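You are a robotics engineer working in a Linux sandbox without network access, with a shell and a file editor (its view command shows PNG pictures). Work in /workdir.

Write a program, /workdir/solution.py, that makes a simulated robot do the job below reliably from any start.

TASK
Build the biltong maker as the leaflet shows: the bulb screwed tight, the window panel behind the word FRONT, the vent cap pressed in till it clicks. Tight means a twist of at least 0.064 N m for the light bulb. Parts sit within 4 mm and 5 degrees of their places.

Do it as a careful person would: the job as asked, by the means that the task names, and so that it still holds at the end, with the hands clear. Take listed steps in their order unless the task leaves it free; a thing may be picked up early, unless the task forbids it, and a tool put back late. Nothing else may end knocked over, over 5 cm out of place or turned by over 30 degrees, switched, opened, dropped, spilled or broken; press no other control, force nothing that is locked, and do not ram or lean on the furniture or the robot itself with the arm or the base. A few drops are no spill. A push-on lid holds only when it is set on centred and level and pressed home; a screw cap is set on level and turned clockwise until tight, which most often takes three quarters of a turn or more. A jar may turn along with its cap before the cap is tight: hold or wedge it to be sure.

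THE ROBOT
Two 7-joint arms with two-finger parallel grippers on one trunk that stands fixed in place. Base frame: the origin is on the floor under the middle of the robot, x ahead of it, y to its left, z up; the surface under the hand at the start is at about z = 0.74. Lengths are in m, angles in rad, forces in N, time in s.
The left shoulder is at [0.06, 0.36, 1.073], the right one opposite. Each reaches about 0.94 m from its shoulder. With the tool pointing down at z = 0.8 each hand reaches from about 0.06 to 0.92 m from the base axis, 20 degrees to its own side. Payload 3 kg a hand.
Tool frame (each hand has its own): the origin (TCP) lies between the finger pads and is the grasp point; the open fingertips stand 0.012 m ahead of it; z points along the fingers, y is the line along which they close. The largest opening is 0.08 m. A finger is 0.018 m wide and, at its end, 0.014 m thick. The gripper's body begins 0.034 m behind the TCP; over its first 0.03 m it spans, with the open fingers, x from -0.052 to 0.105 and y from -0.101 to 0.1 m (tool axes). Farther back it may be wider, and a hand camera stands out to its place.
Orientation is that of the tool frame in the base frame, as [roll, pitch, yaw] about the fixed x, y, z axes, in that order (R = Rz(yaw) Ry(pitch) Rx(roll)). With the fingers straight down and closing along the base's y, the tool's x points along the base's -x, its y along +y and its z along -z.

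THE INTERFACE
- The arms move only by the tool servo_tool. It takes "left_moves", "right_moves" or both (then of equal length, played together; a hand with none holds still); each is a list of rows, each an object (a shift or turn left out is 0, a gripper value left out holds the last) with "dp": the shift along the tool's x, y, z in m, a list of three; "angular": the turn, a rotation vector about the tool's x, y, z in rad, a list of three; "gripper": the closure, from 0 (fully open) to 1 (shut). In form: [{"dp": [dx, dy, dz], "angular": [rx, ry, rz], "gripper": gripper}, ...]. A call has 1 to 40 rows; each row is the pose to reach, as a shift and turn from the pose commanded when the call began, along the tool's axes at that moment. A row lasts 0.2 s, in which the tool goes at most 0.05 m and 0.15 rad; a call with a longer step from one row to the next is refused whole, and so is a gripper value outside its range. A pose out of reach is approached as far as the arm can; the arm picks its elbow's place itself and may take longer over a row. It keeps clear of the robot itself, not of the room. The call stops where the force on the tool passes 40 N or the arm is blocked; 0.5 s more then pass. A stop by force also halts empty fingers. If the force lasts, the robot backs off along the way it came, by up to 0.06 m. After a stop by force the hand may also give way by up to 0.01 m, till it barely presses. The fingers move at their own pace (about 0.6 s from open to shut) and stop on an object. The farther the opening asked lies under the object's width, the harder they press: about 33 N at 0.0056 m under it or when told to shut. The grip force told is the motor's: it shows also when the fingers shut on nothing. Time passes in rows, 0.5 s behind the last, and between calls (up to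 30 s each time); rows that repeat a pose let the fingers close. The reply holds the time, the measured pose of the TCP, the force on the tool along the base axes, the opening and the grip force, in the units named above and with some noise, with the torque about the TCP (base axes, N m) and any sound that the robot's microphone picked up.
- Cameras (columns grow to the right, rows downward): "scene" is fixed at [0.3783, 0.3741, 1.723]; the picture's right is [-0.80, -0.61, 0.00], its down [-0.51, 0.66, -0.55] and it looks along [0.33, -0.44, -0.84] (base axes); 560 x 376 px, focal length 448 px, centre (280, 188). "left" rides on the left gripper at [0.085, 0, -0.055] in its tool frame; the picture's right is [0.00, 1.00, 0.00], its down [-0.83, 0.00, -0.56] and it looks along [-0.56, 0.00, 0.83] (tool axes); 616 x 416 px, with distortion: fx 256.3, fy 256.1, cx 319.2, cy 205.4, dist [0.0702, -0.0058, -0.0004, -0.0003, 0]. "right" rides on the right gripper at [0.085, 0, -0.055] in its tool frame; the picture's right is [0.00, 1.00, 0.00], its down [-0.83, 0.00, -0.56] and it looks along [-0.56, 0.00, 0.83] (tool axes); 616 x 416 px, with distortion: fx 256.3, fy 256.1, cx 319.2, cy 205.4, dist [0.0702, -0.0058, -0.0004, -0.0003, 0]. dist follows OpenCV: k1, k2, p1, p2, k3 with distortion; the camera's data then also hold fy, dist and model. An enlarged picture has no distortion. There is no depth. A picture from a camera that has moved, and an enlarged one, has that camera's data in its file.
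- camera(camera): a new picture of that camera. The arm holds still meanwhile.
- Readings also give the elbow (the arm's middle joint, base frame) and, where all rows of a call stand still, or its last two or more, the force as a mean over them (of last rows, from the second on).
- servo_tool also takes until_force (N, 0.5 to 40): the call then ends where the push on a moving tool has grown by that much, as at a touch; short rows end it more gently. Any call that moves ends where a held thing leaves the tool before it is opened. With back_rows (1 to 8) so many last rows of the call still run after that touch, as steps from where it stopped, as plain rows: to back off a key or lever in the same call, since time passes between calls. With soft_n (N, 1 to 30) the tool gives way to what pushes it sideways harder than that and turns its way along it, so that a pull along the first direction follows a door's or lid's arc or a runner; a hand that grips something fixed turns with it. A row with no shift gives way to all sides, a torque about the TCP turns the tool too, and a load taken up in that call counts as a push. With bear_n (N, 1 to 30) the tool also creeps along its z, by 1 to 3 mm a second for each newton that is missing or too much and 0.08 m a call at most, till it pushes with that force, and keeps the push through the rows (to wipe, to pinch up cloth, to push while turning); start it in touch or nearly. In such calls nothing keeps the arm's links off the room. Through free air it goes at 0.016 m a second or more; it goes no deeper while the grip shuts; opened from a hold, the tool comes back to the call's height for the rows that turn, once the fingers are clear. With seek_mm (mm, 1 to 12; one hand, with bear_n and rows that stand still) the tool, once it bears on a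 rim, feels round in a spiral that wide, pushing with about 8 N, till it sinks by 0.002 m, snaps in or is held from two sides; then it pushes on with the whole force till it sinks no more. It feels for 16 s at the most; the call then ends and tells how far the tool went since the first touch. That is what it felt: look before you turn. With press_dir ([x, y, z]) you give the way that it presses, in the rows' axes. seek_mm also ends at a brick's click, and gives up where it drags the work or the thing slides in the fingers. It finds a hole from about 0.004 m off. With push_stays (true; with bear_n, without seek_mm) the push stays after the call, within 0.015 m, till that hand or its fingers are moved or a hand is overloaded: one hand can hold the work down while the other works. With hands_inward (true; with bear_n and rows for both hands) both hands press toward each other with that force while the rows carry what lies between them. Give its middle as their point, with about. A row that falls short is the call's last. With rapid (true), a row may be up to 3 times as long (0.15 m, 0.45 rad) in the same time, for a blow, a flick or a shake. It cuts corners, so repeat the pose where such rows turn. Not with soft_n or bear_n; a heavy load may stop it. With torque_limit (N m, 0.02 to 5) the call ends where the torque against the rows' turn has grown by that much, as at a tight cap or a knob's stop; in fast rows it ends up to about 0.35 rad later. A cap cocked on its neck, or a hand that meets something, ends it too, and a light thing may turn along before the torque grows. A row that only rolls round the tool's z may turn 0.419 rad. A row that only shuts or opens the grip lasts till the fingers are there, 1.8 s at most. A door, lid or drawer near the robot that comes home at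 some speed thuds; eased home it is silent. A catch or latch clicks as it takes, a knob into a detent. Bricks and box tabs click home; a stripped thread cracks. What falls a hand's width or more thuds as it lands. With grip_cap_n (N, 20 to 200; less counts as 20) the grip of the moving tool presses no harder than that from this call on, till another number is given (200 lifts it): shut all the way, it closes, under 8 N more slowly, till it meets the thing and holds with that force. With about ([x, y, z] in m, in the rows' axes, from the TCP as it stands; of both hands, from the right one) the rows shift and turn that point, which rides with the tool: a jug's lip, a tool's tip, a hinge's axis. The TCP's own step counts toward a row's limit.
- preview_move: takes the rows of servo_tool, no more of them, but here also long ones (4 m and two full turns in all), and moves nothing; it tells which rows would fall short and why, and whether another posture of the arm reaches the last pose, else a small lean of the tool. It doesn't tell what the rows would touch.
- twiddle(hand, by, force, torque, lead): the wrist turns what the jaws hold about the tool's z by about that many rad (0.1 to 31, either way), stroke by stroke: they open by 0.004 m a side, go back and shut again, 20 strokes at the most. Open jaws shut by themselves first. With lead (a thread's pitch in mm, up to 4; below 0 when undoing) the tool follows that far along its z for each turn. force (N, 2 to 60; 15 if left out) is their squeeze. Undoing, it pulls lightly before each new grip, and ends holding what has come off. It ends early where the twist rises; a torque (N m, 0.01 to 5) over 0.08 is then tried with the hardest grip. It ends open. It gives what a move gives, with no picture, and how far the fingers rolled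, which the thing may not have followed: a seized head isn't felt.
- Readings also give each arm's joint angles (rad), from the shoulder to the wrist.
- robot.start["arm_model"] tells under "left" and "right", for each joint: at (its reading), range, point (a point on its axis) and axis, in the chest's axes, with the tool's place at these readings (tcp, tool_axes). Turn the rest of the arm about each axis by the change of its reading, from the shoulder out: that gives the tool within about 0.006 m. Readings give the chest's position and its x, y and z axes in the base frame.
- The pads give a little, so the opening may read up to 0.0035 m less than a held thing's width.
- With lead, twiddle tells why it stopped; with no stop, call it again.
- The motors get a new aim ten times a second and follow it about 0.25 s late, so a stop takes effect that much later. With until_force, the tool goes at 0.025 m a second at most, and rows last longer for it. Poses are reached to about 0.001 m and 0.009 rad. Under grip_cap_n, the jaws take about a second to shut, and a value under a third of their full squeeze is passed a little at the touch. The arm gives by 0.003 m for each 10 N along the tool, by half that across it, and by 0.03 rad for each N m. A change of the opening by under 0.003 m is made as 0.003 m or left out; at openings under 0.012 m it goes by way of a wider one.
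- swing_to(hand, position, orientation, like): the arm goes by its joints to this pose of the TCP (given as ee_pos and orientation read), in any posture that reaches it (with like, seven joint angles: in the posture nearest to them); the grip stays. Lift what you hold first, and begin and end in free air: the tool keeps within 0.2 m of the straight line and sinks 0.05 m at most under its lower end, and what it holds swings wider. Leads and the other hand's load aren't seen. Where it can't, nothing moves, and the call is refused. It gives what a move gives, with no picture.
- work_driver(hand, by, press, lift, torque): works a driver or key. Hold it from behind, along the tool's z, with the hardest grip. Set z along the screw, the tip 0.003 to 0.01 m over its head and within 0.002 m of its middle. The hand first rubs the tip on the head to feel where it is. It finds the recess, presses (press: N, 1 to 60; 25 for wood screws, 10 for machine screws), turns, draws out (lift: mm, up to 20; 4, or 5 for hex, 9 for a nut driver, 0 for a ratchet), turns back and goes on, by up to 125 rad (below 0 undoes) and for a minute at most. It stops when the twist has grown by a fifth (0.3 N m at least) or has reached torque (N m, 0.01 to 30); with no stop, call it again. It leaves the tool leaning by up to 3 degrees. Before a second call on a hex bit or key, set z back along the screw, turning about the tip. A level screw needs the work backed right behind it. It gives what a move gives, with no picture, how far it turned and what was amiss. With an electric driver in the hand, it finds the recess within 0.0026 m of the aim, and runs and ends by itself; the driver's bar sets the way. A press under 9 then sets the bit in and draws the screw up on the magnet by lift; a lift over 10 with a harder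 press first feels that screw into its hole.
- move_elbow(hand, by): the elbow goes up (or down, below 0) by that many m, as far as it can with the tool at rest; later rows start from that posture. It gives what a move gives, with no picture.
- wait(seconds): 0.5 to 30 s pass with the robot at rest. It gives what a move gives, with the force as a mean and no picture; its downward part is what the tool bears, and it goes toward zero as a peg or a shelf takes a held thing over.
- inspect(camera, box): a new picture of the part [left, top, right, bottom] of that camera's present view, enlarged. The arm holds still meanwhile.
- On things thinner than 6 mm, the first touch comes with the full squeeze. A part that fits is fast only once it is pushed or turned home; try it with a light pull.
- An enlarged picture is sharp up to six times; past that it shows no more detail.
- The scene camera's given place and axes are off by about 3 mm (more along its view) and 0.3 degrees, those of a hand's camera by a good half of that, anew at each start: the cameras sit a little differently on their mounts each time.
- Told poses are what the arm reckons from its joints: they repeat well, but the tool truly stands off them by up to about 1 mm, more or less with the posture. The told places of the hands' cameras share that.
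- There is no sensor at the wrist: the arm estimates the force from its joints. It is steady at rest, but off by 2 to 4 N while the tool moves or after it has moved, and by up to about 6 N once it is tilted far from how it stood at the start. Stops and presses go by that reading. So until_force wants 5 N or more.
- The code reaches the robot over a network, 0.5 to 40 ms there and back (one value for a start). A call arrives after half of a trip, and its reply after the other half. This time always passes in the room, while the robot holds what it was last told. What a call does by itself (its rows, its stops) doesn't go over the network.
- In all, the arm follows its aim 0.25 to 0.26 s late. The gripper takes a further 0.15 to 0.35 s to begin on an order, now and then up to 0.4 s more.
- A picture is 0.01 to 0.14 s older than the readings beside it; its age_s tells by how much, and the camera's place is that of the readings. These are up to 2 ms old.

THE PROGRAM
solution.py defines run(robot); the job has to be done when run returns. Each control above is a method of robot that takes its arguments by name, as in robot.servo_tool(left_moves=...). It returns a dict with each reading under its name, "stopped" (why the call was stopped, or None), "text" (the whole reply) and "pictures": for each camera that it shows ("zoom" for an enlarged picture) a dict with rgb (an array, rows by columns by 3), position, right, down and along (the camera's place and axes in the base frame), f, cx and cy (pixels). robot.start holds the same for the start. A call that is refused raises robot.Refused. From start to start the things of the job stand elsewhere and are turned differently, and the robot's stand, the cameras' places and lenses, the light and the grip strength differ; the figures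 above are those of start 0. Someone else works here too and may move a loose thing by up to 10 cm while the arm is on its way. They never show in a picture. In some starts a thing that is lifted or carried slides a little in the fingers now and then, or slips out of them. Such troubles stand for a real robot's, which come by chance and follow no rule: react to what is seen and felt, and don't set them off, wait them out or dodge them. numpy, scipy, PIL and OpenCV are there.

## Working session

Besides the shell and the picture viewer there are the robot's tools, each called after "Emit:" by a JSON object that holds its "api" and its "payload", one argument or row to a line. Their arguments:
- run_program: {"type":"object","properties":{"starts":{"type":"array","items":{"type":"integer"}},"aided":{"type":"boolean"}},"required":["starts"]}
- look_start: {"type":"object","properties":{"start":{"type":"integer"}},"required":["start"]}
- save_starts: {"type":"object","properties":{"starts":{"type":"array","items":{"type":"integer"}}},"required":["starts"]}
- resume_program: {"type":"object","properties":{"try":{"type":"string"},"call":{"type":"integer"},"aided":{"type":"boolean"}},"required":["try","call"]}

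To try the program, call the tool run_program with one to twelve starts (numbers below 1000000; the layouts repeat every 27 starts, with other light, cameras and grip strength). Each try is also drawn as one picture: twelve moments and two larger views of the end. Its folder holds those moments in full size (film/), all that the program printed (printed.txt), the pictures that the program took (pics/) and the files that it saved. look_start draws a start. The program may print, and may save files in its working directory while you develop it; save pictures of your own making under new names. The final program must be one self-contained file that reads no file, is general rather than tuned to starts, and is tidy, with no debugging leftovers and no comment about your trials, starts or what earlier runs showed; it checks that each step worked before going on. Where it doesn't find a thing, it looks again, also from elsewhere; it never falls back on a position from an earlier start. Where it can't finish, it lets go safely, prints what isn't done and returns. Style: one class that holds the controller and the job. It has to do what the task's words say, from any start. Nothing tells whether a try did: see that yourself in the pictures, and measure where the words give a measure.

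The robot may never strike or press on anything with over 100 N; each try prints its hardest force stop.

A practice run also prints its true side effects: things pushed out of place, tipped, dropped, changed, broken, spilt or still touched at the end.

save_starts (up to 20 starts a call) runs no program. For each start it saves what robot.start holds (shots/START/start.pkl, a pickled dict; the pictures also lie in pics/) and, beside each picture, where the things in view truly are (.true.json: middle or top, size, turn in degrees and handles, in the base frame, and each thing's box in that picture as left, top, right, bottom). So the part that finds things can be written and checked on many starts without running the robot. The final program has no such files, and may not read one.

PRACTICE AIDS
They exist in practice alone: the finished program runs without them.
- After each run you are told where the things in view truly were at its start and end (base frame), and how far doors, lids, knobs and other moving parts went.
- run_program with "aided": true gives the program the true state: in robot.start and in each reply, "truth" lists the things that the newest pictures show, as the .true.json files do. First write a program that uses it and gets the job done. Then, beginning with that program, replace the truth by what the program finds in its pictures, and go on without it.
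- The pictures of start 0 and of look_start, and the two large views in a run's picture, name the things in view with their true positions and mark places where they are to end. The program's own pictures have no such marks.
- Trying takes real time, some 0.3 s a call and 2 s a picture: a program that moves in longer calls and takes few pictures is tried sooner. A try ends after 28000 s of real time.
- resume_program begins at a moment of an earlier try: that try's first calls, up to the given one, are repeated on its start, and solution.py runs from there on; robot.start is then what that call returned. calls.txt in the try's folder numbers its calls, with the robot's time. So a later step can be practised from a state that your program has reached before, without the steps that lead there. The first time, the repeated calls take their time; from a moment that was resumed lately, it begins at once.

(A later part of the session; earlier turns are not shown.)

```bash
cd /workdir && cat src/30_motion.py
```

```text
def wide_seat(end):
    """The seat of the back panel (1) or the window (-1) in the base's frame."""
    return shift(end * GROOVE_X, 0, GROOVE_FLOOR) @ turn("z", -90 * end)


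def gauze_seat(end):
    return shift(0, end * GROOVE_Y, GROOVE_FLOOR) @ turn("z", 90 + 90 * end)


def rod_seat(notch):
    return shift(notch * NOTCH_PITCH, 0, GROOVE_FLOOR + NOTCH_FLOOR + ROD_RADIUS)


def walls(base_pose):
    """The room that the four panels will take, with some to spare."""
    return obstacle(base_pose, *(corners for side in (1, -1) for corners in (
        box((side * 0.063, side * 0.082), 0.122, (0, BOX_TOP)),
        box(0.082, (side * 0.09, side * 0.122), (0, BOX_TOP)))))


CLUTTER = obstacle(np.eye(4), box((0.4, 2), 2, (0, TABLE + COLLAR_TOP)))


class Builder:
    """The robot's controller, what it knows of the table, and the steps of the job."""

    def __init__(self, robot):
        self.robot, self.now = robot, robot.start
        chest = shift(*self.now["chest position"])
        chest[:3, :3] = np.transpose(self.now["chest axes"])
        self.models = {hand: {**self.now["arm_model"][hand], "chest": chest} for hand in HANDS}
        self.shoulders = {hand: apply(chest, self.models[hand]["point"][0]) for hand in HANDS}
        self.lenses = self.now["pictures"]
        self.mounts = {hand: np.eye(4) for hand in HANDS}
        self.held = dict.fromkeys(HANDS)
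        self.courses = {hand: [] for hand in HANDS}
        self.room = [obstacle(np.eye(4), box((0.4, 2), 2, (0, TABLE - GRAZE)))]
        self.things = []
        self.base = self.base_start = None
        self.views = []
        self.passes = {}
        self.sounds = []

    # Moving

    def call(self, name, **arguments):
        reply = getattr(self.robot, name)(**arguments)
        self.now = {**self.now, **reply}
        self.sounds += [line for line in reply["text"].splitlines() if line.startswith("heard")]
        for hand, item in self.held.items():
            if item:
                item.pose = self.pose(hand) @ inverse(item.pivot)
                if (self.width(hand) < 0.6 * item.gripped - 0.0002
                        or "left the tool" in (reply.get("stopped") or "")):
                    self.forget_hold(hand)
                    raise RuntimeError(f"the {item.kind} slipped out of the fingers")
        return reply

    def forget_hold(self, hand):
        if self.held[hand]:
            self.held[hand].pivot, self.held[hand] = np.eye(4), None

    def hand_with(self, item):
        return next((hand for hand in HANDS if self.held[hand] is item), None)

    def pose(self, hand):
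        return shift(*self.now[hand + "_ee_pos"]) @ turn("xyz", np.degrees(self.now[hand + "_orientation"]))

    def width(self, hand):
        return self.now[hand + "_width"]

    def joints(self, hand):
        return np.array(self.now[hand + "_joint angles"])

    def others(self, *items):
        return [other for other in self.things if not any(other is item for item in items)]

    def arm(self, hand):
        """The hand and its arm where they are, as obstacles."""
        links = links_at(hand, self.models[hand], [self.joints(hand)])
        return [obstacle(self.pose(hand), *hand_boxes(self.width(hand))),
                *(obstacle(poses[0], *boxes) for poses, boxes in links)]

    def arm_at(self, hand, *poses):
        """The hand and its arm at each of the tool poses, with the elbow up, as obstacles."""
        return [obstacle(place, *boxes) for places, boxes in self.limbs(hand, np.array(poses)) for place in places]

    def limbs(self, hand, poses):
        return [(poses, hand_boxes(OPEN)), *arm_links(hand, self.shoulders[hand], poses)[1]]

    def margins(self, hand, poses, width, things, load=None):
        """For each tool pose: the reach to spare, the arm's clearance, and that of fingers and load."""
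        spare, links = arm_links(hand, self.shoulders[hand], poses)
        things, boxes = things + self.room, hand_boxes(width)
        body = [clearance(poses, boxes[:5], things)]
        body += [clearance(places, corners, things) for places, corners in links]
        tip = clearance(poses, boxes[5:], things)
        if load:
            tip = np.minimum(tip, clearance(poses @ inverse(load.pivot), load.shape.boxes, things))
        return spare, np.min(body, axis=0), tip

    def follow(self, hand, path, width=None, **options):
        """Sends the tool through the poses, one to a row, and tells whether it got through."""
        grip = {} if width is None else {"gripper": float(np.clip(1 - width / OPEN, 0, 1))}
        for first in range(0, len(path), 40):
            part = path[first:first + 40]
            steps = [untwist(inverse(self.pose(hand)) @ pose) for pose in part]
            rows = [{"dp": step[:3].tolist(), "angular": step[3:].tolist(), **grip} for step in steps]
            self.call("servo_tool", **{hand + "_moves": rows}, **options)
            if self.now["stopped"] or distance(self.pose(hand), part[-1]) > 10:
                return False
        return True

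    def move(self, hand, *goals, step=None, **options):
        """Moves the tool straight from goal to goal."""
        stops = [tool_angles(hand, pose) for pose in (self.pose(hand), *goals)]
        step = step or (0.022 if self.held[hand] else 0.038)
        return self.follow(hand, path_through(stops, step, ease=True), **options)

    def set_width(self, hand, width):
        closure = float(np.clip(1 - width / OPEN, 0, 1))
        self.call("servo_tool", **{hand + "_moves": [{"gripper": closure}, {}]})

    def path_to(self, hand, *stops):
        """The tool's pose, and from there on the poses by which it passes the stops."""
        here = self.pose(hand)
        return np.concatenate([here[None], path_through([tool_angles(hand, here), *stops], 0.02)])

    def route(self, hand, goal, things, berth=0.018):
        """The stops of a clear way to the goal, as tool angles, and how far it is from being clear.

        The fingers and what they hold keep the given berth from the things.
        """
        ways = ways_between(tool_angles(hand, self.pose(hand)), tool_angles(hand, goal))
        best = None
        for way in ways:
            path = self.path_to(hand, *way)
            ramp = 0.004 * np.arange(len(path)) - 0.003
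            lack = 0
            margins = self.margins(hand, path, self.width(hand), things, self.held[hand])
            for values, enough in zip(margins, (0.012, 0.018, berth)):
                wanted = np.minimum(enough, np.minimum(values[0] + ramp, values[-1] + ramp[::-1]))
                lack = max(lack, (wanted - values).max())
            if best is None or lack < best[1]:
                best = way, lack
            if lack <= 0:
                break
        return best

    def travel(self, hand, *course):
        """Takes the tool to the first pose of a course, ready to go on straight through the rest."""
        other, things = OTHER[hand], self.others(self.held[hand])
        self.courses[hand] = course
        if not self.held[other] and not self.parked(other) and self.crosses(hand, course, things):
            self.park(other)
        self.go(hand, course[0], things)
        if len(course) > 1:
            path = self.path_to(hand, *(tool_angles(hand, pose) for pose in course[1:]))
            self.swing(hand, self.best_swing(hand, path, things + self.arm(other), 10)[2])

    def crosses(self, hand, course, things):
        """Whether the way to a course, or the course itself, leads close by the other arm."""
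        way, _ = self.route(hand, course[0], things)
        path = self.path_to(hand, *way, *(tool_angles(hand, pose) for pose in course))
        _, *alone = self.margins(hand, path, OPEN, [], self.held[hand])
        _, *beside = self.margins(hand, path, OPEN, self.arm(OTHER[hand]), self.held[hand])
        return (np.array(beside) < np.minimum(alone, 0.03)).any()

    def go(self, hand, goal, things):
        things = things + self.arm(OTHER[hand])
        wishes = [([CLUTTER], 0.04)] * bool(self.held[hand]) + [([CLUTTER], 0.018), ([], 0.018)]
        for clutter, berth in wishes:
            way, lack = self.route(hand, goal, things + clutter, berth)
            if lack <= 0:
                break
        if lack > 0.01:
            raise RuntimeError(f"the {hand} hand finds no clear way")
        for stop in way[1:]:
            self.advance(hand, stop, things)

    def advance(self, hand, end, things):
        """Goes one leg of a way, in parts if the elbow would else drift into something."""
        path = self.path_to(hand, end)
        cost, lack, swing = self.best_swing(hand, path, things, 30)
        if cost > 0.003 and len(path) > 6:
            self.advance(hand, (tool_angles(hand, path[0]) + end) / 2, things)
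            self.advance(hand, end, things)
        elif lack > 0.02:
            raise RuntimeError(f"the {hand} elbow finds no clear way")
        else:
            self.swing(hand, swing)
            if not self.move(hand, path[-1]):
                raise RuntimeError(f"the {hand} hand was stopped on its way")

    def best_swing(self, hand, path, things, swivel_left):
        """How to swing the elbow so that it stays clear, though it drifts round, along the path.

        It gives a cost, the clearance or reach that is still lacking, and the joint angles to pass.
        At the path's end the elbow should be no farther round than swivel_left.
        """
        def gaps(links):
            return np.min([clearance(places, boxes, things + self.room) for places, boxes in links], 0)

        model, options = self.models[hand], []
        wanted = np.minimum(gaps(arm_links(hand, self.shoulders[hand], path)[1]) - 0.004, 0.025)
        for third in (self.joints(hand)[2], 0, 0.3, -0.3, 0.6, -0.6, 0.9, -0.9):
            swing = joints_round(model, self.joints(hand), third)
            postures, miss = joints_along(model, swing[-1], path)
            before, after = (gaps(links_at(hand, model, part)) for part in (swing, postures))
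            lack = max(min(before[0], wanted[0]) - before.min(), (wanted - after).max(), miss - 0.002, 0)
            drift = max(abs(swivel_of(model, postures[-1])) - swivel_left, 40 * (abs(postures[-1][2]) - 1), 0)
            options.append((lack + drift / 2000, lack, swing))
            if options[-1][0] < 0.001:
                break
        return min(options, key=lambda option: option[0])

    def swing(self, hand, postures):
        """Swings the elbow through the postures, in steps so small that the tool keeps its place."""
        place = {"position": self.now[hand + "_ee_pos"], "orientation": self.now[hand + "_orientation"]}
        for angles in postures[:0:-12][::-1]:
            self.call("swing_to", hand=hand, like=angles.tolist(), **place)

    def parked(self, hand):
        return np.linalg.norm(self.pose(hand)[:3, 3] - PARK[hand]) < 0.02

    def park(self, hand):
        self.go(hand, tool(PARK[hand]), self.others(self.held[hand]))
```

```bash
cd /workdir && cat src/40_look.py
```

```text
    # Looking

    def look(self, hand, points=None):
        """An enlarged picture of the points, or of nearly all that the hand's camera sees."""
        lens = self.lenses[hand]
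        size = np.array(lens["rgb"].shape[1::-1])
        low, high = size * (0.1, 0), size * (0.9, 0.8)
        if points is not None:
            local = apply(inverse(self.pose(hand) @ CAMERA), points)
            spots = np.clip(local[:, :2] / np.maximum(local[:, 2:], 0.02), -1.3, 1.3)
            spots *= 1 + lens["dist"][0] * dot(spots, spots)[:, None]
            pixels = spots * lens["f"] + (lens["cx"], lens["cy"])
            low = np.clip(pixels.min(0) - 15, 0, size - 70)
            high = np.clip(pixels.max(0) + 15, low + 70, size)
        reply = self.call("inspect", camera=hand, box=[int(value) for value in (*low, *high)])
        hands = [self.arm(hand)[0], *self.arm(OTHER[hand])]
        view = make_view(reply["pictures"]["zoom"], hand, self.pose(hand), hands)
        view.camera = view.tool @ self.mounts[hand] @ view.lens
        return view

    def vantage(self, hand, points, azimuth, elevation, away, taken=()):
        """A free tool pose from which the camera sees the points, looking about the given way.

        It had better see them from another side than the views that are taken already.
        """
        options = product(np.arange(-90, 91, 15), range(-9, 76, 12), (-0.05, 0, 0.07, 0.15),
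                          (0, 25, -25), (0, 15))
        around, dips, farther, aside, raised = np.array(list(options)).T
        sights = sight_line(azimuth + around, dips)
        eyes = (points.min(0) + points.max(0)) / 2 - sights * (away + farther[:, None])
        poses = tool_poses(np.c_[eyes, azimuth + around + aside, 0 * aside, 56 - dips + raised])
        poses = poses @ shift(*-CAMERA[:3, 3])
        cost = (angle_between(sights, sight_line(azimuth, elevation)) / 25 + 5 * np.abs(farther)
                + np.abs(aside) / 100 + raised / 100)
        for view in taken:
            cost += 2 * shortfall(angle_between(sights, unit(points.mean(0) - view.camera[:3, 3])), 35)
        load = self.held[OTHER[hand]]
        arm = self.arm(OTHER[hand]) if load else []
        ahead = self.arm_at(OTHER[hand], *self.courses[OTHER[hand]][-2:]) if load else []
        spare, body, tip = self.margins(hand, poses, OPEN, self.things + arm + ahead)
        cost += shortfall(spare - 0.015, 0.03) + shortfall(np.minimum(body, tip) - 0.02, 0.028)
        cost += FORBIDDEN * (poses[:, 0, 3] < NEAREST)
        order = np.argsort(cost)[:60]
        for i in order:
            local = apply(inverse(poses[i] @ CAMERA), points)
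            outside = (np.abs(local[:, :2]) > local[:, 2:] * (1.1, 0.75)).any(1)
            screens = [*self.others(load), *arm, obstacle(poses[i], *hand_boxes(OPEN))]
            cost[i] += 4 * (outside | hidden(eyes[i], points, screens, skin=0.002)).mean()
        best = order[cost[order].argmin()]
        return poses[best], cost[best]

    def observe(self, hand, points, azimuth, elevation, away=0.3, frame=None, taken=()):
        """Goes to see the points, and takes a picture of the frame's points or of these."""
        pose, cost = self.vantage(hand, points, azimuth, elevation, away, taken)
        if cost >= FORBIDDEN:
            raise RuntimeError(f"the {hand} hand finds no place to look from")
        self.travel(hand, pose)
        return self.look(hand, points if frame is None else frame)

    def refit(self, views, *loose, calibrate=False):
        """Fits things to the views, and tells whether all of them were found there."""
        items, before = [item for item, _ in loose], self.base.pose
        for item in items:
            if item.seat is not None:
                item.pose = before @ item.seat @ turn("x", lean_of(item, before))
        fit(views, loose, self.others(*items), self.mounts, calibrate)
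        for item in self.others(*items):
            if item.seat is not None:
                item.pose = self.base.pose @ inverse(before) @ item.pose
        for hand, item in self.held.items():
            if item:
                item.pivot = inverse(item.pose) @ self.pose(hand)
        return all(item.quality > FOUND for item in items)

    def search(self, views, kind, things, level=TABLE, dropped=False):
        """The best thing of a kind in the views that overlaps none of these things, or None.

        It stands at the given level, or, if it was dropped, on whatever lies about there.
        """
        height = level + {"bulb": 0.004, "rod": 0.013}.get(kind, 0)
        guesses, found = [], []
        for score, pose in scan(views, kind, height, {"rod": 20, "holder": 10}.get(kind, 3)):
            if kind == "rod":
                pose[2, 3] = level + (ROD_ON_REST if self.on_rest(pose) else ROD_RADIUS)
            if score > LIKELY:
                guesses.append((thing(kind, pose), ROUGHLY))
                lying = resting(thing(kind, pose), things, level + 0.04) if dropped else pose
                if distance(lying, pose) > 2:
                    guesses.append((thing(kind, lying), DROPPED))
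        for item, sigma in guesses:
            if not overlaps(item, things, 0.012):
                standing = self.in_slots(item, "window") if kind == "holder" else []
                fit(views, [(item, sigma)], things + standing, self.mounts)
                score = likeness(views, item)
                if score > ALIKE and item.quality > FOUND and not overlaps(item, things, 0.003):
                    found.append((score * item.quality, item))
        return max(found, key=lambda pair: pair[0])[1] if found else None

    def on_rest(self, pose):
        return any((np.abs(apply(inverse(rest.pose), pose[:3, 3])[:2]) < (0.045, 0.05)).all()
                   for rest in self.all_of("rest"))

    def all_of(self, *kinds):
        return [item for item in self.things if item.kind in kinds]

    def in_slots(self, holder, kind):
        return [thing(kind, holder.pose @ shift(0, SLOT_PITCH * (slot - 1.5), SLOT_FLOOR))
                for slot in range(4)]

    def overview(self, stations):
        """Pictures of the table from above, the hands at each pair of places in turn."""
        views = []
        for station in stations:
            for hand, (x, y) in station.items():
                if not self.held[hand]:
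                    self.travel(hand, tool((x, y, 1.23), tilt=-8))
                    views.append(self.look(hand))
        return views

    def rise(self):
        """Takes both hands up from where they start, to see the table from above."""
        for hand in HANDS:
            x, y, z = self.pose(hand)[:3, 3]
            self.move(hand, tool((max(x, 0.5), y, z + 0.02)), tool((max(x, 0.55), min(y, 0.3), 1.2)))

    def survey(self):
        """Finds all the parts, the holder, the rod rest and what stands round them."""
        self.things, self.room = [], self.room[:1]
        self.views = self.overview(STATIONS)
        self.base = self.discover("base")
        self.find_room(self.views)
        self.discover("lid")
        holder = self.discover("holder")
        self.things += self.in_slots(holder, "window")
        self.calibrate(self.views)
        self.base_start = self.base.pose
        self.find_panels(self.views)
        for kind in ("pan", "rest", "rod", "rod", "rod", "cap"):
            self.discover(kind)
        self.room.append(obstacle(self.discover("bulb").pose, *disc_boxes(0.02, (-0.004, 0.02))))

    def discover(self, kind):
        """Adds a thing of this kind to those that are known, looking from elsewhere if need be."""
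        item = self.search(self.views, kind, self.things)
        if not item:
            self.views += self.overview(MORE_STATIONS)
            item = self.search(self.views, kind, self.things)
        if not item:
            raise RuntimeError(f"no {kind} is to be seen")
        self.things.append(item)
        return item

    def find_room(self, views):
        """Takes what lies left of the table's edge, and the paper behind the base, as tall obstacles."""
        xs, ys = np.arange(0.5, 1.2, 0.005), np.arange(-0.8, 0.9, 0.005)
        grid = np.dstack(np.meshgrid(xs, ys, indexing="ij"))
        table = plan_view(views, "table", TABLE, grid)[xs < 0.8] > 0.6
        boxes = [box((-1, 2), (ys[table.mean(0) > 0.3].max(), 2), (0, 2))]
        paper = (plan_view(views, "plain", TABLE, grid) > 0.7).astype(np.uint8)
        paper = cv2.morphologyEx(paper, cv2.MORPH_OPEN, np.ones((2, 10), np.uint8))
        x, y, _ = self.base.pose[:3, 3]
        for left in np.arange(y + 0.1, y - 0.6, -0.1):
            rows = paper[:, (ys <= left) & (ys > left - 0.1)].any(1) & (xs > x + 0.12)
            if rows.any():
                foot = xs[rows.argmax()]
                boxes += [box((foot + lean, 2), (left - 0.1, left), (0, TABLE + height))
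                          for lean, height in ((0, 0.1), (0.02, 0.2), (0.04, 0.28))]
        self.room.append(obstacle(np.eye(4), *boxes))

    def calibrate(self, views):
        """Looks at the base from several sides to learn how the cameras sit, and where FRONT is."""
        socket = apply(self.base.pose, [(0, 0, UPRIGHT_TOP - 0.03)])
        frame = apply(self.base.pose, self.base.shape.skin)
        close = []
        for hand in reversed(HANDS):
            for azimuth, elevation in ((15, 75), (80, 55), (0, 40)):
                close.append(self.observe(hand, socket, -SIDE[hand] * azimuth, elevation, 0.28, frame))
        if not self.refit(close + views, (self.base, ROUGHLY), calibrate=True):
            raise RuntimeError("the base is not where it was seen")
        face = np.array(list(product([-0.085], np.linspace(-0.06, 0.06, 120), np.linspace(0.01, 0.026, 12))))
        light = sample(close[-1].light, project(close[-1], apply(self.base.pose, face))).mean(-1)
        if (light < 0.7 * np.percentile(light, 70)).mean() < 0.05:
            self.base.pose = self.base.pose @ turn("z", 180)

    def find_panels(self, views):
        """Tells which panel stands in each slot of the holder, and how."""
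        holder = self.all_of("holder")[0]
        frame = apply(holder.pose, box_skin(box(0.123, 0.1, (0, BOX_TOP)), 1))
        tops = apply(holder.pose, box_skin(box((-0.1, 0), 0.08, (0.15, BOX_TOP)), 1))
        views = views + [self.observe("left", tops, heading(holder.pose) + aside, 45, 0.33, frame)
                         for aside in (-20, 10)]
        self.refit(views, (holder, ROUGHLY))
        self.things = self.others(*self.all_of("window"))
        panels = self.in_slots(holder, "window")
        for slot, blank in enumerate(panels):
            options = [thing("window", blank.pose), thing("gauze", blank.pose),
                       thing("gauze", blank.pose @ turn("z", 180))]
            for option in options:
                fit(views, [(option, STANDING)], self.things + panels[:slot] + panels[slot + 1:], self.mounts)
            panels[slot] = max(options, key=lambda option: option.quality)
        wide = [panel for panel in panels if panel.kind == "window"]
        if len(wide) != 2:
            raise RuntimeError("the holder doesn't hold two wide and two gauze panels")
        edge = dots(0.1, (0, 0), PANEL_HEIGHT, 0.01)
        green = colours(views[-1], "green")
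        max(wide, key=lambda panel: sample(green, project(views[-1], apply(panel.pose, edge))).mean()).kind = "back"
        self.things += panels

    def look_round(self, item, directions):
        """Pictures of a thing from these directions, each by the free hand that gets there best."""
        views, points = [], skin_of(item)
        for azimuth, elevation in directions:
            cost, hand = min((self.vantage(hand, points, azimuth, elevation, 0.35)[1], hand)
                             for hand in HANDS if not self.held[hand])
            if cost < FORBIDDEN:
                frame = apply(shift(*item.pose[:3, 3]), box_skin(box(0.12, 0.12, 0), 1))
                views.append(self.observe(hand, points, azimuth, elevation, 0.35, np.vstack([points, frame]), views))
        return views

    def find_again(self, part):
        """Looks over the table anew, for this part above all, and follows what has been moved."""
        views, holder = self.overview(STATIONS), part and self.hand_with(part)
        if holder:
            self.fit_held(holder, [self.look(holder), *self.look_round(part, [(0, 20), (60, 20)])])
        elif part:
            views += self.look_round(thing(part.kind, self.landings(part)[0]), [(0, 75), (0, 45)])
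        for item in self.all_of("base", "holder", "lid", "pan", "rest", "rod", "bulb", "cap", *PANELS):
            if item.seat is None and item is not part:
                self.follow_up(item, views)
        if part and not holder and not self.follow_up(part, views, dropped=True):
            if not self.follow_up(part, views + self.overview(MORE_STATIONS), dropped=True):
                raise RuntimeError(f"the {part.kind} is nowhere to be seen")

    def fit_held(self, hand, views, *anchors):
        """Finds out how the held part lies in the fingers, even if it has slid a good way."""
        item = best = self.held[hand]
        self.refit(views, (item, HANDLING[item.kind].held), *anchors)
        for pose in slides(item):
            slid = thing(item.kind, pose)
            slid.pivot = item.pivot
            fit(views, [(slid, SLID)], self.others(item), self.mounts)
            best = slid if slid.quality > best.quality + 0.07 else best
        if best is not item:
            item.pose, item.pivot = best.pose, inverse(best.pose) @ self.pose(hand)
            self.refit(views, (item, HANDLING[item.kind].held), *anchors)

    def landings(self, item):
        """Where a part may have fallen: straight down from where it was last, or in or by a seat."""
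        below = resting(item, self.others(item), skin_of(item)[:, 2].min() + 0.003)
        misses = shift(), shift(z=0.01), shift(0.017, 0, 0.01), shift(-0.017, 0, 0.01)
        return [below, *(self.base.pose @ miss @ seat for miss in misses for seat in item.seats)]

    def follow_up(self, item, views, dropped=False):
        """Finds a thing where it was, or else wherever it fits better, and tells whether it did."""
        riders = [other for other in self.things if self.rides_on(other, item)]
        things, levels = self.others(item, *riders), [TABLE]
        guesses = [(pose, SLID if item.kind in PANELS else ROUGHLY) for pose in (item.pose, item.home)]
        if dropped:
            views = [SimpleNamespace(**{**vars(view), "known": known_lines(view, things)}) for view in views]
            guesses += [(pose, DROPPED) for pose in self.landings(item)]
            levels += [lid.pose[2, 3] + LID_TOP for lid in self.all_of("lid") if lid.seat is not None]
        options = [thing(item.kind, pose) for pose, _ in guesses]
        for option, (_, sigma) in zip(options, guesses):
            fit(views, [(option, sigma)], things + riders, self.mounts)
        if item.kind == "rod":
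            options[2:] = [option for option in options[2:] if not overlaps(option, things, 0.004)]
        if item.kind not in PANELS:
            options += [self.search(views, item.kind, things, level, dropped) for level in levels]
        best = max(filter(None, options), key=lambda option: option.quality + 0.03 * (option is options[0]))
        if best.quality > FOUND and (dropped or best is not options[0] or item.kind in PANELS):
            if item.shape.period == 180 and abs(wrap(heading(best.pose) - heading(item.pose))) > 90:
                best.pose = best.pose @ turn("z", 180)
            for rider in riders:
                rider.pose = rider.home = best.pose @ inverse(item.pose) @ rider.pose
            item.pose = item.home = best.pose
        return best.quality > FOUND

    def rides_on(self, item, carrier):
        """Whether a thing goes along when the base or the holder is moved."""
        if carrier.kind == "holder":
            inside = np.abs(apply(inverse(carrier.pose), item.pose[:3, 3])) < (0.1, 0.1, 0.02)
            return item.kind in PANELS and inside.all()
        return carrier.kind == "base" and item.seat is not None
```

```bash
cd /workdir && cat src/50_handle.py
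```

```text
    # Handling

    def strain(self, hand, poses, width, things):
        """A cost for how near the worst tool pose along the first axis comes to the limits."""
        things = things + self.arm_at(OTHER[hand], tool(PARK[OTHER[hand]]))
        spare, body, tip = self.margins(hand, poses.reshape(-1, 4, 4), width, things)
        cost = shortfall(spare, 0.04) + shortfall(spare, 0.012) + shortfall(body, 0.012) + shortfall(tip, 0.003)
        return cost.reshape(poses.shape[:-2]).max(0)

    def passing_costs(self, lefts, rights):
        """For each meeting place and each grip of each hand, the cost of both holding a panel there."""
        key = lefts.tobytes(), rights.tobytes()
        if key not in self.passes:
            costs = []
            for meeting in MEETINGS:
                limbs = self.limbs("right", meeting @ rights)
                gaps = np.array([np.min([clearance(places, boxes, self.arm_at("left", pose))
                                         for places, boxes in limbs], 0) for pose in meeting @ lefts])
                left, right = (shortfall(arm_links(hand, self.shoulders[hand], meeting @ grips)[0], 0.04)
                               for hand, grips in zip(HANDS, (lefts, rights)))
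                costs.append(left[:, None] + right + shortfall(gaps - 0.005, 0.02))
            self.passes[key] = np.array(costs)
        return self.passes[key]

    def lifting(self, item):
        """The poses by which a part leaves its place: in the holder, a panel goes along its slot."""
        if not any(self.rides_on(item, holder) for holder in self.all_of("holder")):
            return np.array([shift(z=0.05) @ item.pose])
        back = -0.07 * np.sign(item.pose[0, 0])
        return item.pose @ np.array([shift(z=0.04), shift(back, 0, PANEL_HEIGHT + 0.015)])

    def plan(self, item, way, things):
        """The best way to get a part through the poses of the way, the last one being its seat.

        It gives the cost, the hand and grip that take the part, the hand and grip that place it,
        and the spin with which it goes into the seat.
        """
        how, holder = HANDLING[item.kind], self.hand_with(item)
        grips, costs = how.grips, how.costs
        if holder:
            grips, costs = np.array([item.pivot, *grips]), np.r_[0, costs]
        taken = np.concatenate([[item.pose @ grips @ shift(z=-STANDOFF), item.pose @ grips],
                                self.lifting(item)[:, None] @ grips])
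        placed = np.array(way)[:, None, None] @ how.spins[:, None] @ grips
        placed = np.concatenate([placed, placed[-1:] @ shift(z=-RETREAT / 2)])
        take = {hand: self.strain(hand, taken, how.opening, things) for hand in HANDS}
        if holder:
            take = {hand: np.full(len(grips), np.inf) for hand in HANDS}
            take[holder][0] = 0
        place = {hand: self.strain(hand, placed, how.opening, things) for hand in HANDS}
        plans = []
        for giver, taker in (*zip(HANDS, HANDS), *OTHER.items()):
            if giver == taker:
                link = np.where(np.eye(len(grips)), 0, np.inf)[None]
            elif item.kind in PANELS and min(plan.cost for plan in plans) > HANDOVER:
                both = self.passing_costs(grips, grips)
                link = HANDOVER + costs + (both if giver == "left" else both.transpose(0, 2, 1))
            else:
                break
            total = (costs + take[giver])[:, None] + link + place[taker].min(0)
            meeting, first, second = np.unravel_index(total.argmin(), total.shape)
            plans.append(SimpleNamespace(
                cost=total.min(), giver=giver, first=grips[first], meeting=MEETINGS[meeting], hand=taker,
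                grip=grips[second], spin=how.spins[place[taker][:, second].argmin()]))
        return min(plans, key=lambda plan: plan.cost)

    def spot(self, hand, item, sigma):
        """Tells whether the hand's camera shows the part about where it should be, and fits it."""
        return self.refit([self.look(hand, skin_of(item))], (item, sigma))

    def grasp(self, hand, item, grip, sigma):
        """Goes to the part, looks where exactly it is, and shuts the fingers on it."""
        how = HANDLING[item.kind]
        onward = [] if self.held[OTHER[hand]] else self.lifting(item) @ grip
        self.travel(hand, item.pose @ grip @ shift(z=-STANDOFF), item.pose @ grip, *onward)
        if not self.spot(hand, item, sigma):
            raise RuntimeError(f"the {item.kind} is not where it was seen")
        self.set_width(hand, how.opening)
        goal = item.pose @ grip
        if self.move(hand, goal @ shift(z=-0.035), step=0.012, until_force=15):
            self.move(hand, goal, step=0.005, until_force=10)
        there = (distance(self.pose(hand), goal) < 4 and self.spot(hand, item, sigma)
                 and distance(goal, item.pose @ grip) < MOST_SKEW)
        if there:
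            self.call("servo_tool", **{hand + "_moves": [{"gripper": 1}] * 3}, grip_cap_n=how.force)
        if not there or abs(self.width(hand) - how.width + 0.001) > min(0.004, how.width / 2):
            self.release(hand, how.opening)
            raise RuntimeError(f"the fingers didn't get round the {item.kind}")
        if not self.hand_with(item):
            item.home = goal @ inverse(grip)
        item.gripped, item.grip, item.pivot = self.width(hand), grip, grip
        self.held = {hand: item, OTHER[hand]: None}

    def release(self, hand, opening):
        """Opens the fingers and draws them back."""
        self.forget_hold(hand)
        self.set_width(hand, opening)
        self.move(hand, self.pose(hand) @ shift(z=-RETREAT), step=0.012)

    def pass_on(self, item, meeting, grip):
        """Hands a panel to the other hand, which takes it with this grip."""
        giver = self.hand_with(item)
        self.travel(giver, meeting @ item.pivot, meeting @ item.pivot)
        self.grasp(OTHER[giver], item, grip, SLID)
        self.release(giver, HANDLING[item.kind].opening + 0.02)

    def give_up_grip(self, item):
        """Ends a grip that is of no more use: a panel is passed on, any other part put back."""
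        giver, how = self.hand_with(item), HANDLING[item.kind]
        if item.kind in PANELS:
            pair = [item.pivot[None] if hand == giver else how.grips for hand in HANDS]
            costs = self.passing_costs(*pair).reshape(len(MEETINGS), -1) + how.costs
            meeting, grip = np.unravel_index(costs.argmin(), costs.shape)
            self.pass_on(item, MEETINGS[meeting], how.grips[grip])
        else:
            self.put_back(giver)

    def fetch(self, item, entry, path):
        """Takes a part in by the poses of the entry, so that it can go on along the path."""
        plan = self.plan(item, entry + path, self.others(item))
        if plan.cost >= FORBIDDEN:
            if self.hand_with(item):
                self.give_up_grip(item)
            raise RuntimeError(f"there is no way to get the {item.kind} to its place")
        if not self.hand_with(item):
            self.sounds = []
            self.grasp(plan.giver, item, plan.first, STANDING if item.kind in PANELS else ROUGHLY)
            for pose, step in zip(self.lifting(item), (0.006, 0.016)):
                self.move(plan.giver, pose @ item.pivot, step=step)
        if plan.hand != plan.giver:
            self.pass_on(item, plan.meeting, plan.grip)
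        item.grip = item.pivot
        course = np.array(entry + path[-1:]) @ plan.spin @ item.grip
        self.travel(plan.hand, *course, course[-1] @ shift(z=-RETREAT))
        self.move(plan.hand, *course[:-1], step=0.012)
        return plan.hand, plan.spin

    def sight(self, hand, anchors, directions):
        """Looks at the held part and at what it goes into, with both cameras, and fits them."""
        item, views = self.held[hand], []
        frame = skin_of(item, *(anchor for anchor, _ in anchors))
        away = 0.2 + np.ptp(item.shape.skin[:, 2]) * 0.6
        for azimuth, elevation in directions:
            views.append(self.observe(OTHER[hand], skin_of(item), SIDE[hand] * azimuth, elevation,
                                      away, frame, views))
        self.fit_held(hand, [self.look(hand), *views], *anchors)
        if max(anchor.quality for anchor, _ in anchors) < FOUND:
            raise RuntimeError(f"the {item.kind}'s seat is not where it should be")
        if item.quality < FOUND:
            raise RuntimeError(f"the {item.kind} is not to be seen in the fingers")

    def insert(self, hand, poses):
        """Takes the held part through the poses till it bears, and tells whether it is then down.

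        On its way down it stops at a light touch; sideways it may push a little harder.
        """
        def sinking(leg):
            way = leg[1][:3, 3] - leg[0][:3, 3]
            return -way[2] > np.linalg.norm(way[:2])

        item = self.held[hand]
        goals = [pose @ item.pivot for pose in (*poses, shift(z=-0.003) @ poses[-1])]
        self.move(hand, goals[0], step=0.008)
        for downward, legs in groupby(zip(goals, goals[1:]), sinking):
            stops = [end for _, end in legs]
            if not self.move(hand, *stops, step=0.004, until_force=6 if downward else 12):
                break
        low, high = HANDLING[item.kind].bearing
        return low < self.pose(hand)[2, 3] - goals[-2][2, 3] < high

    def install(self, item, seats, entry, path, anchors, directions, across, shove=(0, 0, 0)):
        """Fetches a part, sets it into its seat, lets go and checks that it has settled there.

        path gives the poses into the seat for a grip; the part is seen from the directions, as
        azimuths toward the holding hand and elevations, at the entry's last pose. Where it doesn't
        go down, it is seen anew and tried a little to either side, across. Once down, it is shoved.
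        """
        item.seats = seats
        if not self.hand_with(item) and self.seat_of(item) is not None and self.seated(item, anchors):
            return
        hand, spin = self.fetch(item, entry, path(np.eye(4)))
        for nudge in (0, 1, -1, 2, -2):
            self.sight(hand, anchors, directions)
            if distance(item.pivot, item.grip) > MOST_SKEW:
                hand, spin = self.fetch(item, entry, path(np.eye(4)))
                self.sight(hand, anchors, directions)
            poses = path(spin @ item.pivot)
            aside = shift(*poses[-1][:3, :3] @ np.multiply(across, nudge))
            if self.insert(hand, [aside @ pose @ spin for pose in poses]):
                break
            rise = shift(z=poses[0][2, 3] - item.pose[2, 3])
            self.move(hand, rise @ self.pose(hand), entry[-1] @ spin @ item.pivot, step=0.006)
        else:
            raise RuntimeError(f"the {item.kind} doesn't go into its seat")
        if np.any(shove):
            self.move(hand, shift(*shove) @ self.pose(hand), step=0.002)
        self.release(hand, HANDLING[item.kind].opening)
        if not self.seated(item, anchors):
            raise RuntimeError(f"the {item.kind} has not settled in its seat")

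    def seat_of(self, item):
        """The seat that a part lies in, if any."""
        found = inverse(self.base.pose) @ item.pose
        seat = min((seat @ spin for seat in item.seats for spin in HANDLING[item.kind].spins),
                   key=lambda pose: np.abs(pose - found).sum())
        foot = item.shape.skin[item.shape.skin[:, 2] == item.shape.skin[:, 2].min()]
        rise = apply(found, foot)[:, 2] - apply(seat, foot)[:, 2]
        near = np.linalg.norm((found - seat)[:2, 3]) < SEATED_ASIDE
        return seat if near and -SEATED_BELOW < rise.min() <= rise.max() < SEATED_ABOVE else None

    def seated(self, item, anchors):
        """Looks whether a part lies in a seat; if so, it counts as built in from now on."""
        parts, item.seat = [item, *(anchor for anchor, _ in anchors)], None
        views = [self.look(hand, skin_of(*parts)) for hand in HANDS]
        for directions in ([], [(30, 50), (-30, 50)]):
            views += self.look_round(item, directions)
            self.refit(views, (item, SET_DOWN), *anchors)
            item.seat = self.seat_of(item) if item.quality > FOUND else None
            if item.seat is not None:
                return True
        return False

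    def come_over(self, item, point, width, tilts=(0,)):
        """Takes the hand that gets there best to above a point of a built-in part.

        It gives the hand, and the tool's pose at that point.
        """
        poses = np.array([tool(point, *angles) for angles in product(range(-90, 91, 30), tilts)])
        course = np.array([shift(z=RETREAT) @ poses, poses])
        costs = np.array([self.strain(hand, course, width, self.others(item))
                          + [distance(self.pose(hand), pose) / 1000 for pose in poses]
                          for hand in HANDS])
        side, best = np.unravel_index(costs.argmin(), costs.shape)
        self.travel(HANDS[side], *course[:, best])
        self.set_width(HANDS[side], width)
        return HANDS[side], poses[best]

    def put_back(self, hand):
        """Sets the held part down where it was taken from, or on what it meets above that place."""
        item = self.held[hand]
        way = np.array([*self.lifting(thing(item.kind, item.home))[::-1], item.home]) @ item.pivot
        self.travel(hand, *way)
        self.move(hand, *way[1:], step=0.005, until_force=6)
        self.release(hand, HANDLING[item.kind].opening)

    def set_down(self, hand):
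        """Lowers the held part till it bears on whatever is below, and lets go."""
        item = self.held[hand]
        self.move(hand, shift(z=TABLE - skin_of(item)[:, 2].min()) @ self.pose(hand), step=0.005, until_force=6)
        self.release(hand, HANDLING[item.kind].opening)
```

```bash
cd /workdir && cat src/60_job.py src/70_steps.py src/90_run.py
```

```text
    # The job

    def on_base(self, item, points=(0, 0, 0)):
        """Points of a thing, in the base's frame."""
        return apply(inverse(self.base.pose) @ item.pose, points)

    def anchors(self, *kinds):
        """The base and the panels of these kinds that stand in it, with how far they may be off."""
        panels = [(panel, LEANING) for panel in self.all_of(*kinds) if panel.seat is not None]
        return [(self.base, NEARLY), *panels]

    def set_bulb(self, bulb):
        def over(height):
            return self.base.pose @ shift(z=SOCKET_TOP + height)

        def path(_):
            return [over(0.004), *swaying(over(-0.005), 0.0015, 0.0015), over(-0.008), over(-0.01)]

        self.install(bulb, [shift(z=SOCKET_TOP - 0.01)], [over(0.09), over(0.012)], path,
                     self.anchors(), [(25, 25), (-25, 35)], (0.002, 0, 0))

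    def tighten_bulb(self):
        bulb, opening = self.all_of("bulb")[0], HANDLING["bulb"].opening
        foot = SOCKET_TOP + np.clip(self.on_base(bulb)[2] - SOCKET_TOP + 0.002, -0.019, -0.01)
        point = apply(self.base.pose, (0, 0, foot + BULB_GRIP))
        hand, grip = self.come_over(bulb, point, opening + 0.01)
        self.move(hand, grip, step=0.006, until_force=10)
        self.set_width(hand, opening)
        turning = (self.call("twiddle", hand=hand, by=25, torque=0.18, lead=2.8) for _ in range(4))
        tight = any("torque" in (reply["stopped"] or "") for reply in turning)
        self.release(hand, opening)
        if not tight:
            raise RuntimeError("the bulb has not come tight")
        bulb.seats = [shift(z=SOCKET_TOP - 0.019)]
        bulb.pose = self.base.pose @ bulb.seats[0]
        if not self.seated(bulb, self.anchors()):
            raise RuntimeError("the bulb is not all the way in")

    def lay_pan(self, pan):
        seat = shift(z=UPRIGHT_TOP)

        def path(grip):
            place, edge = self.base.pose @ seat, (0.05 * np.sign(grip[0, 3]), 0, 0)
            return [*edge_first(place, edge, 7, PEG_TOP - UPRIGHT_TOP, 0.004, 0.0013), place]

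        entry = [self.base.pose @ shift(z=PEG_TOP + 0.025)]
        self.install(pan, [seat], entry, path, self.anchors(), [(30, 25), (90, 35)], (0.0015, 0, 0))

    def stand_wide(self, panel):
        end = 1 if panel.kind == "back" else -1
        lean = 15 * (end * self.base.pose[0, 0] > 0)
        seat = wide_seat(end)

        def place(out=0.0, up=0.0, inward=0.0):
            return self.base.pose @ seat @ shift(0, out, up) @ turn("x", inward)

        def path(grip):
            edge = (WIDE_HALF * np.sign(grip[0, 3]), 0, 0)
            over, *inside = edge_first(place(), edge, 4, BASE_TOP - GROOVE_FLOOR, 0.008, 0.002)
            return [over, *swaying(shift(z=-0.004) @ over), *inside,
                    place(0, 0.005), place(0.0016, 0.003, 0.5), place(0.0016, 0, 0.5)]

        entry = [place(0.025, 0.145, lean), place(0.012, 0.085, lean / 2), place(0.004, 0.042)]
        self.install(panel, [seat], entry, path, self.anchors(), [(45, 25), (90, 30)],
                     (0, 0.001, 0), shove=0.002 * place()[:3, 1])

    def stand_gauze(self, panel, end):
        seat = gauze_seat(end)

        def place(along=0.0, out=0.0, up=0.0):
            return self.base.pose @ seat @ shift(along, -out, up)

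        def path(grip):
            lead, up = np.sign(grip[0, 3]), BASE_TOP - GROOVE_FLOOR + 0.005
            corner = (lead * GAUZE_HALF, PANEL_HALF, 0)
            stops = [(-0.003, 0.016, 6, 9), (-0.003, 0, 6, 9), (0.0015, 0, 6, 9), (0.0015, 0, 0, 9), (0, 0, 0, 9)]
            poses = [place(lead * along, out, up) @ about(corner, turn("z", lead * yaw) @ turn("x", lean))
                     for along, out, yaw, lean in stops]
            return [*poses, *swaying(shift(z=-0.0045) @ poses[-1]), place(0, 0, up - 0.009) @ turn("x", 6),
                    place(0, 0, up - 0.011), place(0, 0, 0.005), place(0, -0.0012, 0.003), place(0, -0.0012)]

        entry = [place(0, 0.045, 0.045) @ turn("x", 5)]
        self.install(panel, [seat], entry, path, self.anchors("back", "window"),
                     [(60, 50), (0, 25)], (0, 0.001, 0))

    def taking_cost(self, rod, things):
        return self.plan(rod, [shift(z=0.06) @ rod.pose], things).cost

    def hanging_cost(self, rod, things, base_pose):
        """What it would cost to take this rod from among these things once the panels stand."""
        return self.plan(rod, [base_pose @ rod_seat(0)], things + [walls(base_pose)]).cost

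    def clear_base(self):
        """Draws the base back if a rod lies so close by it that the fingers can't get round that."""
        rods = self.all_of("rod")
        if max(self.taking_cost(rod, self.others(*rods)) for rod in rods) >= FORBIDDEN:
            self.drag_base(self.base_place(self.base_start[:3, 3] + (0.025, 0, 0), self.others(self.base)))

    def work_place(self):
        """Where the base is to stand: where it is, unless that is hard to reach."""
        if self.base_start[0, 3] < EASY_REACH:
            return self.base.pose
        shoulder = self.shoulders["left" if self.base_start[1, 3] > 0 else "right"]
        return self.base_place(shoulder, self.others(self.base, *self.all_of("rod")))

    def make_room(self, rod):
        """Lays a rod aside if the hand couldn't get at it once the panels stand."""
        rods, goal = self.rods_by_distance(), self.work_place()
        taken_before = rods[:[other is rod for other in rods].index(True) + 1]
        if self.hand_with(rod) or self.hanging_cost(rod, self.others(self.base, *taken_before), goal) > 1.2:
            self.lay_aside(rod, self.free_place(rod, goal))

    def draw_base_near(self):
        if np.linalg.norm(self.work_place() - self.base.pose) > 0.005:
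            self.drag_base(self.work_place())

    def rods_by_distance(self):
        """The loose rods, the farthest from the base first."""
        rods = [rod for rod in self.all_of("rod") if rod.seat is None]
        return sorted(rods, key=lambda rod: -np.linalg.norm(self.on_base(rod)))

    def base_place(self, wish, things):
        """The free place nearest to the wish to which the base may be moved from its first one."""
        steps = np.array([step for step in product(np.arange(-0.04, 0.041, 0.002), repeat=2)
                          if np.hypot(*step) < BASE_PLAY])
        places = np.array([shift(*step) @ self.base_start for step in steps])
        gaps = clearance(places, box(0.085, 0.125, (0.001, BASE_TOP))[None], things)
        away = np.linalg.norm((places[:, :3, 3] - wish), axis=1)
        return places[(away + 0.01 * shortfall(gaps - 0.002, 0.002)).argmin()]

    def drag_base(self, goal):
        plan = self.plan(self.base, [goal], self.others(self.base))
        self.grasp(plan.hand, self.base, plan.grip, NEARLY)
        self.move(plan.hand, goal @ plan.grip, step=0.003, until_force=30)
        self.release(plan.hand, HANDLING["base"].opening + 0.01)
        middle = apply(self.base.pose, [(0, 0, BASE_TOP)])
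        views = [self.observe(plan.hand, middle, azimuth, 60, 0.3, skin_of(self.base)) for azimuth in (30, -30)]
        if not self.refit(views, (self.base, ROUGHLY)) or distance(self.base.pose, goal) > 8:
            raise RuntimeError("the base is not where it was to go")

    def free_place(self, rod, base_pose):
        """A nearby spot of bare table to which a rod can be taken, and from which it can be hung."""
        xs, ys = (np.arange(low, high, 0.02) for low, high in WORKSPACE)
        places = np.array([shift(x, y, TABLE + ROD_RADIUS) @ turn("z", yaw)
                           for x, y, yaw in product(xs, ys, (0, 90))])
        room, things = box(0.04, ROD_HALF + 0.03, ROD_RADIUS), self.others(rod)
        if not self.hand_with(rod) and self.taking_cost(rod, things) >= FORBIDDEN:
            raise RuntimeError("there is no way to get a rod from beside the base")
        spots = np.array([apply(place, box_skin(room, 0.02))[:, :2] for place in places])
        places = places[bare_table(self.views, spots).all(1) & (clearance(places, room[None], things) > 0)]
        grips = np.array([tool((0, 0, 0.02), yaw) for yaw in (90, -90)])[:, None]
        around, over = things + [walls(base_pose)], base_pose @ shift(z=BOX_TOP)
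        costs = np.min([self.strain(hand, (places @ grips)[None], OPEN, around)
                        + self.strain(hand, (over @ grips)[None], OPEN, []).min()
                        for hand in HANDS], axis=(0, 1))
        costs += np.linalg.norm(places[:, :3, 3] - rod.pose[:3, 3], axis=1)
        for place in places[np.argsort(costs)[:90:3]]:
            if (self.hanging_cost(thing("rod", place), things, base_pose) < 1.5
                    and self.plan(rod, [place], things).cost < FORBIDDEN):
                return place
        raise RuntimeError("there is no place to lay a rod aside")

    def lay_aside(self, rod, place):
        hand, spin = self.fetch(rod, [shift(z=0.03) @ place], [place])
        self.insert(hand, [shift(z=height) @ place @ spin for height in (0.012, 0.003)])
        self.release(hand, HANDLING["rod"].opening + 0.004)
        rod.pose = place

    def hang_rod(self, rod):
        taken = [other.seat[0, 3] for other in self.all_of("rod") if other.seat is not None]
        seats = [seat for seat in map(rod_seat, (1, -1, 0)) if seat[0, 3] not in taken]
        seat = seats[0]

        def path(grip):
            faces = [self.on_base(panel, (0, PANEL_HALF, PANEL_HEIGHT))[1] for panel in self.all_of("gauze")]
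            place, play = self.base.pose @ seat @ shift(y=np.mean(faces)), np.ptp(faces) / 2 - ROD_HALF
            pushed_back = np.sign(faces) * np.maximum(np.abs(faces), ROD_HALF)
            final = self.base.pose @ seat @ shift(y=pushed_back.mean())
            edge = (0, ROD_HALF * (1 if grip[1, 2] > 0 else -1), 0)
            poses = edge_first(place, edge, 6, PANEL_HEIGHT - NOTCH_FLOOR, 0.005 - play, 0.002 + abs(play))
            return [*poses, final @ shift(z=0.015), final]

        entry = [self.base.pose @ seat @ shift(z=0.05)]
        self.install(rod, seats, entry, path, self.anchors("gauze"), [(0, 30)], (0.001, 0, 0))

    def put_lid(self, lid):
        seat = shift(z=BOX_TOP - LID_RIM)

        def path(_):
            faces = [(0, y, PANEL_HEIGHT) for y in (-PANEL_HALF, PANEL_HALF)]
            tops = np.vstack([self.on_base(panel, faces) for panel in self.all_of(*PANELS)])[:, :2]
            lead = np.where(tops.max(0) + tops.min(0) > 0, 1, -1)
            near, far = (tops * lead).max(0) - LID_INNER, (tops * lead).min(0) + LID_INNER
            dipped = about((*lead * LID_INNER, LID_RIM), turn("y", 4 * lead[0]) @ turn("x", -2.5 * lead[1]))
            wide, snug = lead * (near + 0.005), lead * (np.minimum(near, far) - (0.003, 0.0015))
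            stops = [(wide, 0.014), (wide, 0.004), (snug, 0.004), ((0, 0), 0.003), ((0, 0), 0)]
            poses = [self.base.pose @ seat @ shift(*place, up) for place, up in stops]
            return [*(pose @ dipped for pose in poses[:3]), *poses[2:]]

        entry = [self.base.pose @ shift(z=BOX_TOP + 0.04)]
        self.install(lid, [seat], entry, path, self.anchors(*PANELS), [(60, 5), (0, 10)],
                     (0.001, 0.001, 0))

    def set_cap(self, cap):
        lid, collar = self.all_of("lid")[0], shift(z=COLLAR_TOP)

        def path(_):
            return [lid.pose @ collar @ shift(z=height) for height in (0.004, -0.004)]

        seat, entry = lid.seat @ collar @ shift(z=-0.008), [lid.pose @ collar @ shift(z=0.012)]
        self.install(cap, [seat], entry, path, [(self.base, NEARLY), (lid, NEARLY)],
                     [(75, 15), (0, 15)], (0.0015, 0, 0))

    def press_cap(self):
        """Presses on the cap's middle with the shut fingertips."""
        cap = self.all_of("cap")[0]
        point = apply(self.base.pose @ cap.seat, (0, 0, CAP_TOP + FINGERTIP))
        hand, touch = self.come_over(cap, point, 0.0, (0, 15, 30))
        self.move(hand, shift(z=0.012) @ touch, step=0.012)
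        self.move(hand, shift(z=-0.004) @ touch, step=0.003, until_force=6)
        self.call("servo_tool", **{hand + "_moves": [{}] * 15}, bear_n=30,
                  press_dir=(-self.pose(hand)[2, :3]).tolist())
        self.move(hand, shift(z=RETREAT) @ self.pose(hand), step=0.012)
        self.set_width(hand, OPEN)
        if not any("snap" in sound or "click" in sound for sound in self.sounds):
            raise RuntimeError("the cap has not clicked")

    def preparations(self):
        """The steps that make room for the hands, each with the part that it moves."""
        yield self.clear_base, None
        for rod in self.rods_by_distance():
            yield self.make_room, rod
        yield self.draw_base_near, None

    def steps(self):
        """The steps in the leaflet's order, each with its name and the kind of part it fetches."""
        return [("set the bulb in", self.set_bulb, "bulb"),
                ("screw the bulb tight", self.tighten_bulb, None),
                ("lay the drip pan on", self.lay_pan, "pan"),
                ("stand the back panel in", self.stand_wide, "back"),
                ("stand the window panel in", self.stand_wide, "window"),
                *(("stand a gauze panel in", partial(self.stand_gauze, end=end), "gauze")
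                  for end in (-1, 1)),
                *[("hang a rod", self.hang_rod, "rod")] * 3,
                ("put the lid on", self.put_lid, "lid"),
                ("set the vent cap in", self.set_cap, "cap"),
                ("press the vent cap till it clicks", self.press_cap, None)]

    def loose(self, kind):
        """The part of this kind that is to be fetched next."""
        parts = self.rods_by_distance() if kind == "rod" else self.all_of(kind)
        return next((part for part in parts if part.seat is None), None)

    def succeeds(self, action, *arguments):
        try:
            action(*arguments)
        except (RuntimeError, self.robot.Refused) as trouble:
            print(f"Trouble: {trouble}.")
            return False
        return True

    def attempt(self, step, part):
        """Does a step, looking the table over anew after each mishap; tells whether it got done."""
        for count in range(ATTEMPTS):
            if count and step != self.survey and not self.succeeds(self.find_again, part):
                continue
            if self.succeeds(step, *([part] if part else [])):
                return True
        self.let_go()
        return False

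    def let_go(self):
        """Sets down whatever is still held."""
        for hand in HANDS:
            if self.held[hand] and not self.succeeds(self.put_back, hand) and self.held[hand]:
                self.succeeds(self.set_down, hand)

    def build(self):
        to_do = self.steps()
        self.rise()
        if self.attempt(self.survey, None):
            for step, part in self.preparations():
                self.attempt(step, part)
            while to_do and self.attempt(to_do[0][1], self.loose(to_do[0][2])):
                to_do.pop(0)
        for hand in HANDS:
            self.succeeds(self.park, hand)
        left = ", ".join(name for name, _, _ in to_do)
        print(f"Not done: {left}." if left else "The biltong maker is built.")


def run(robot):
    Builder(robot).build()
```

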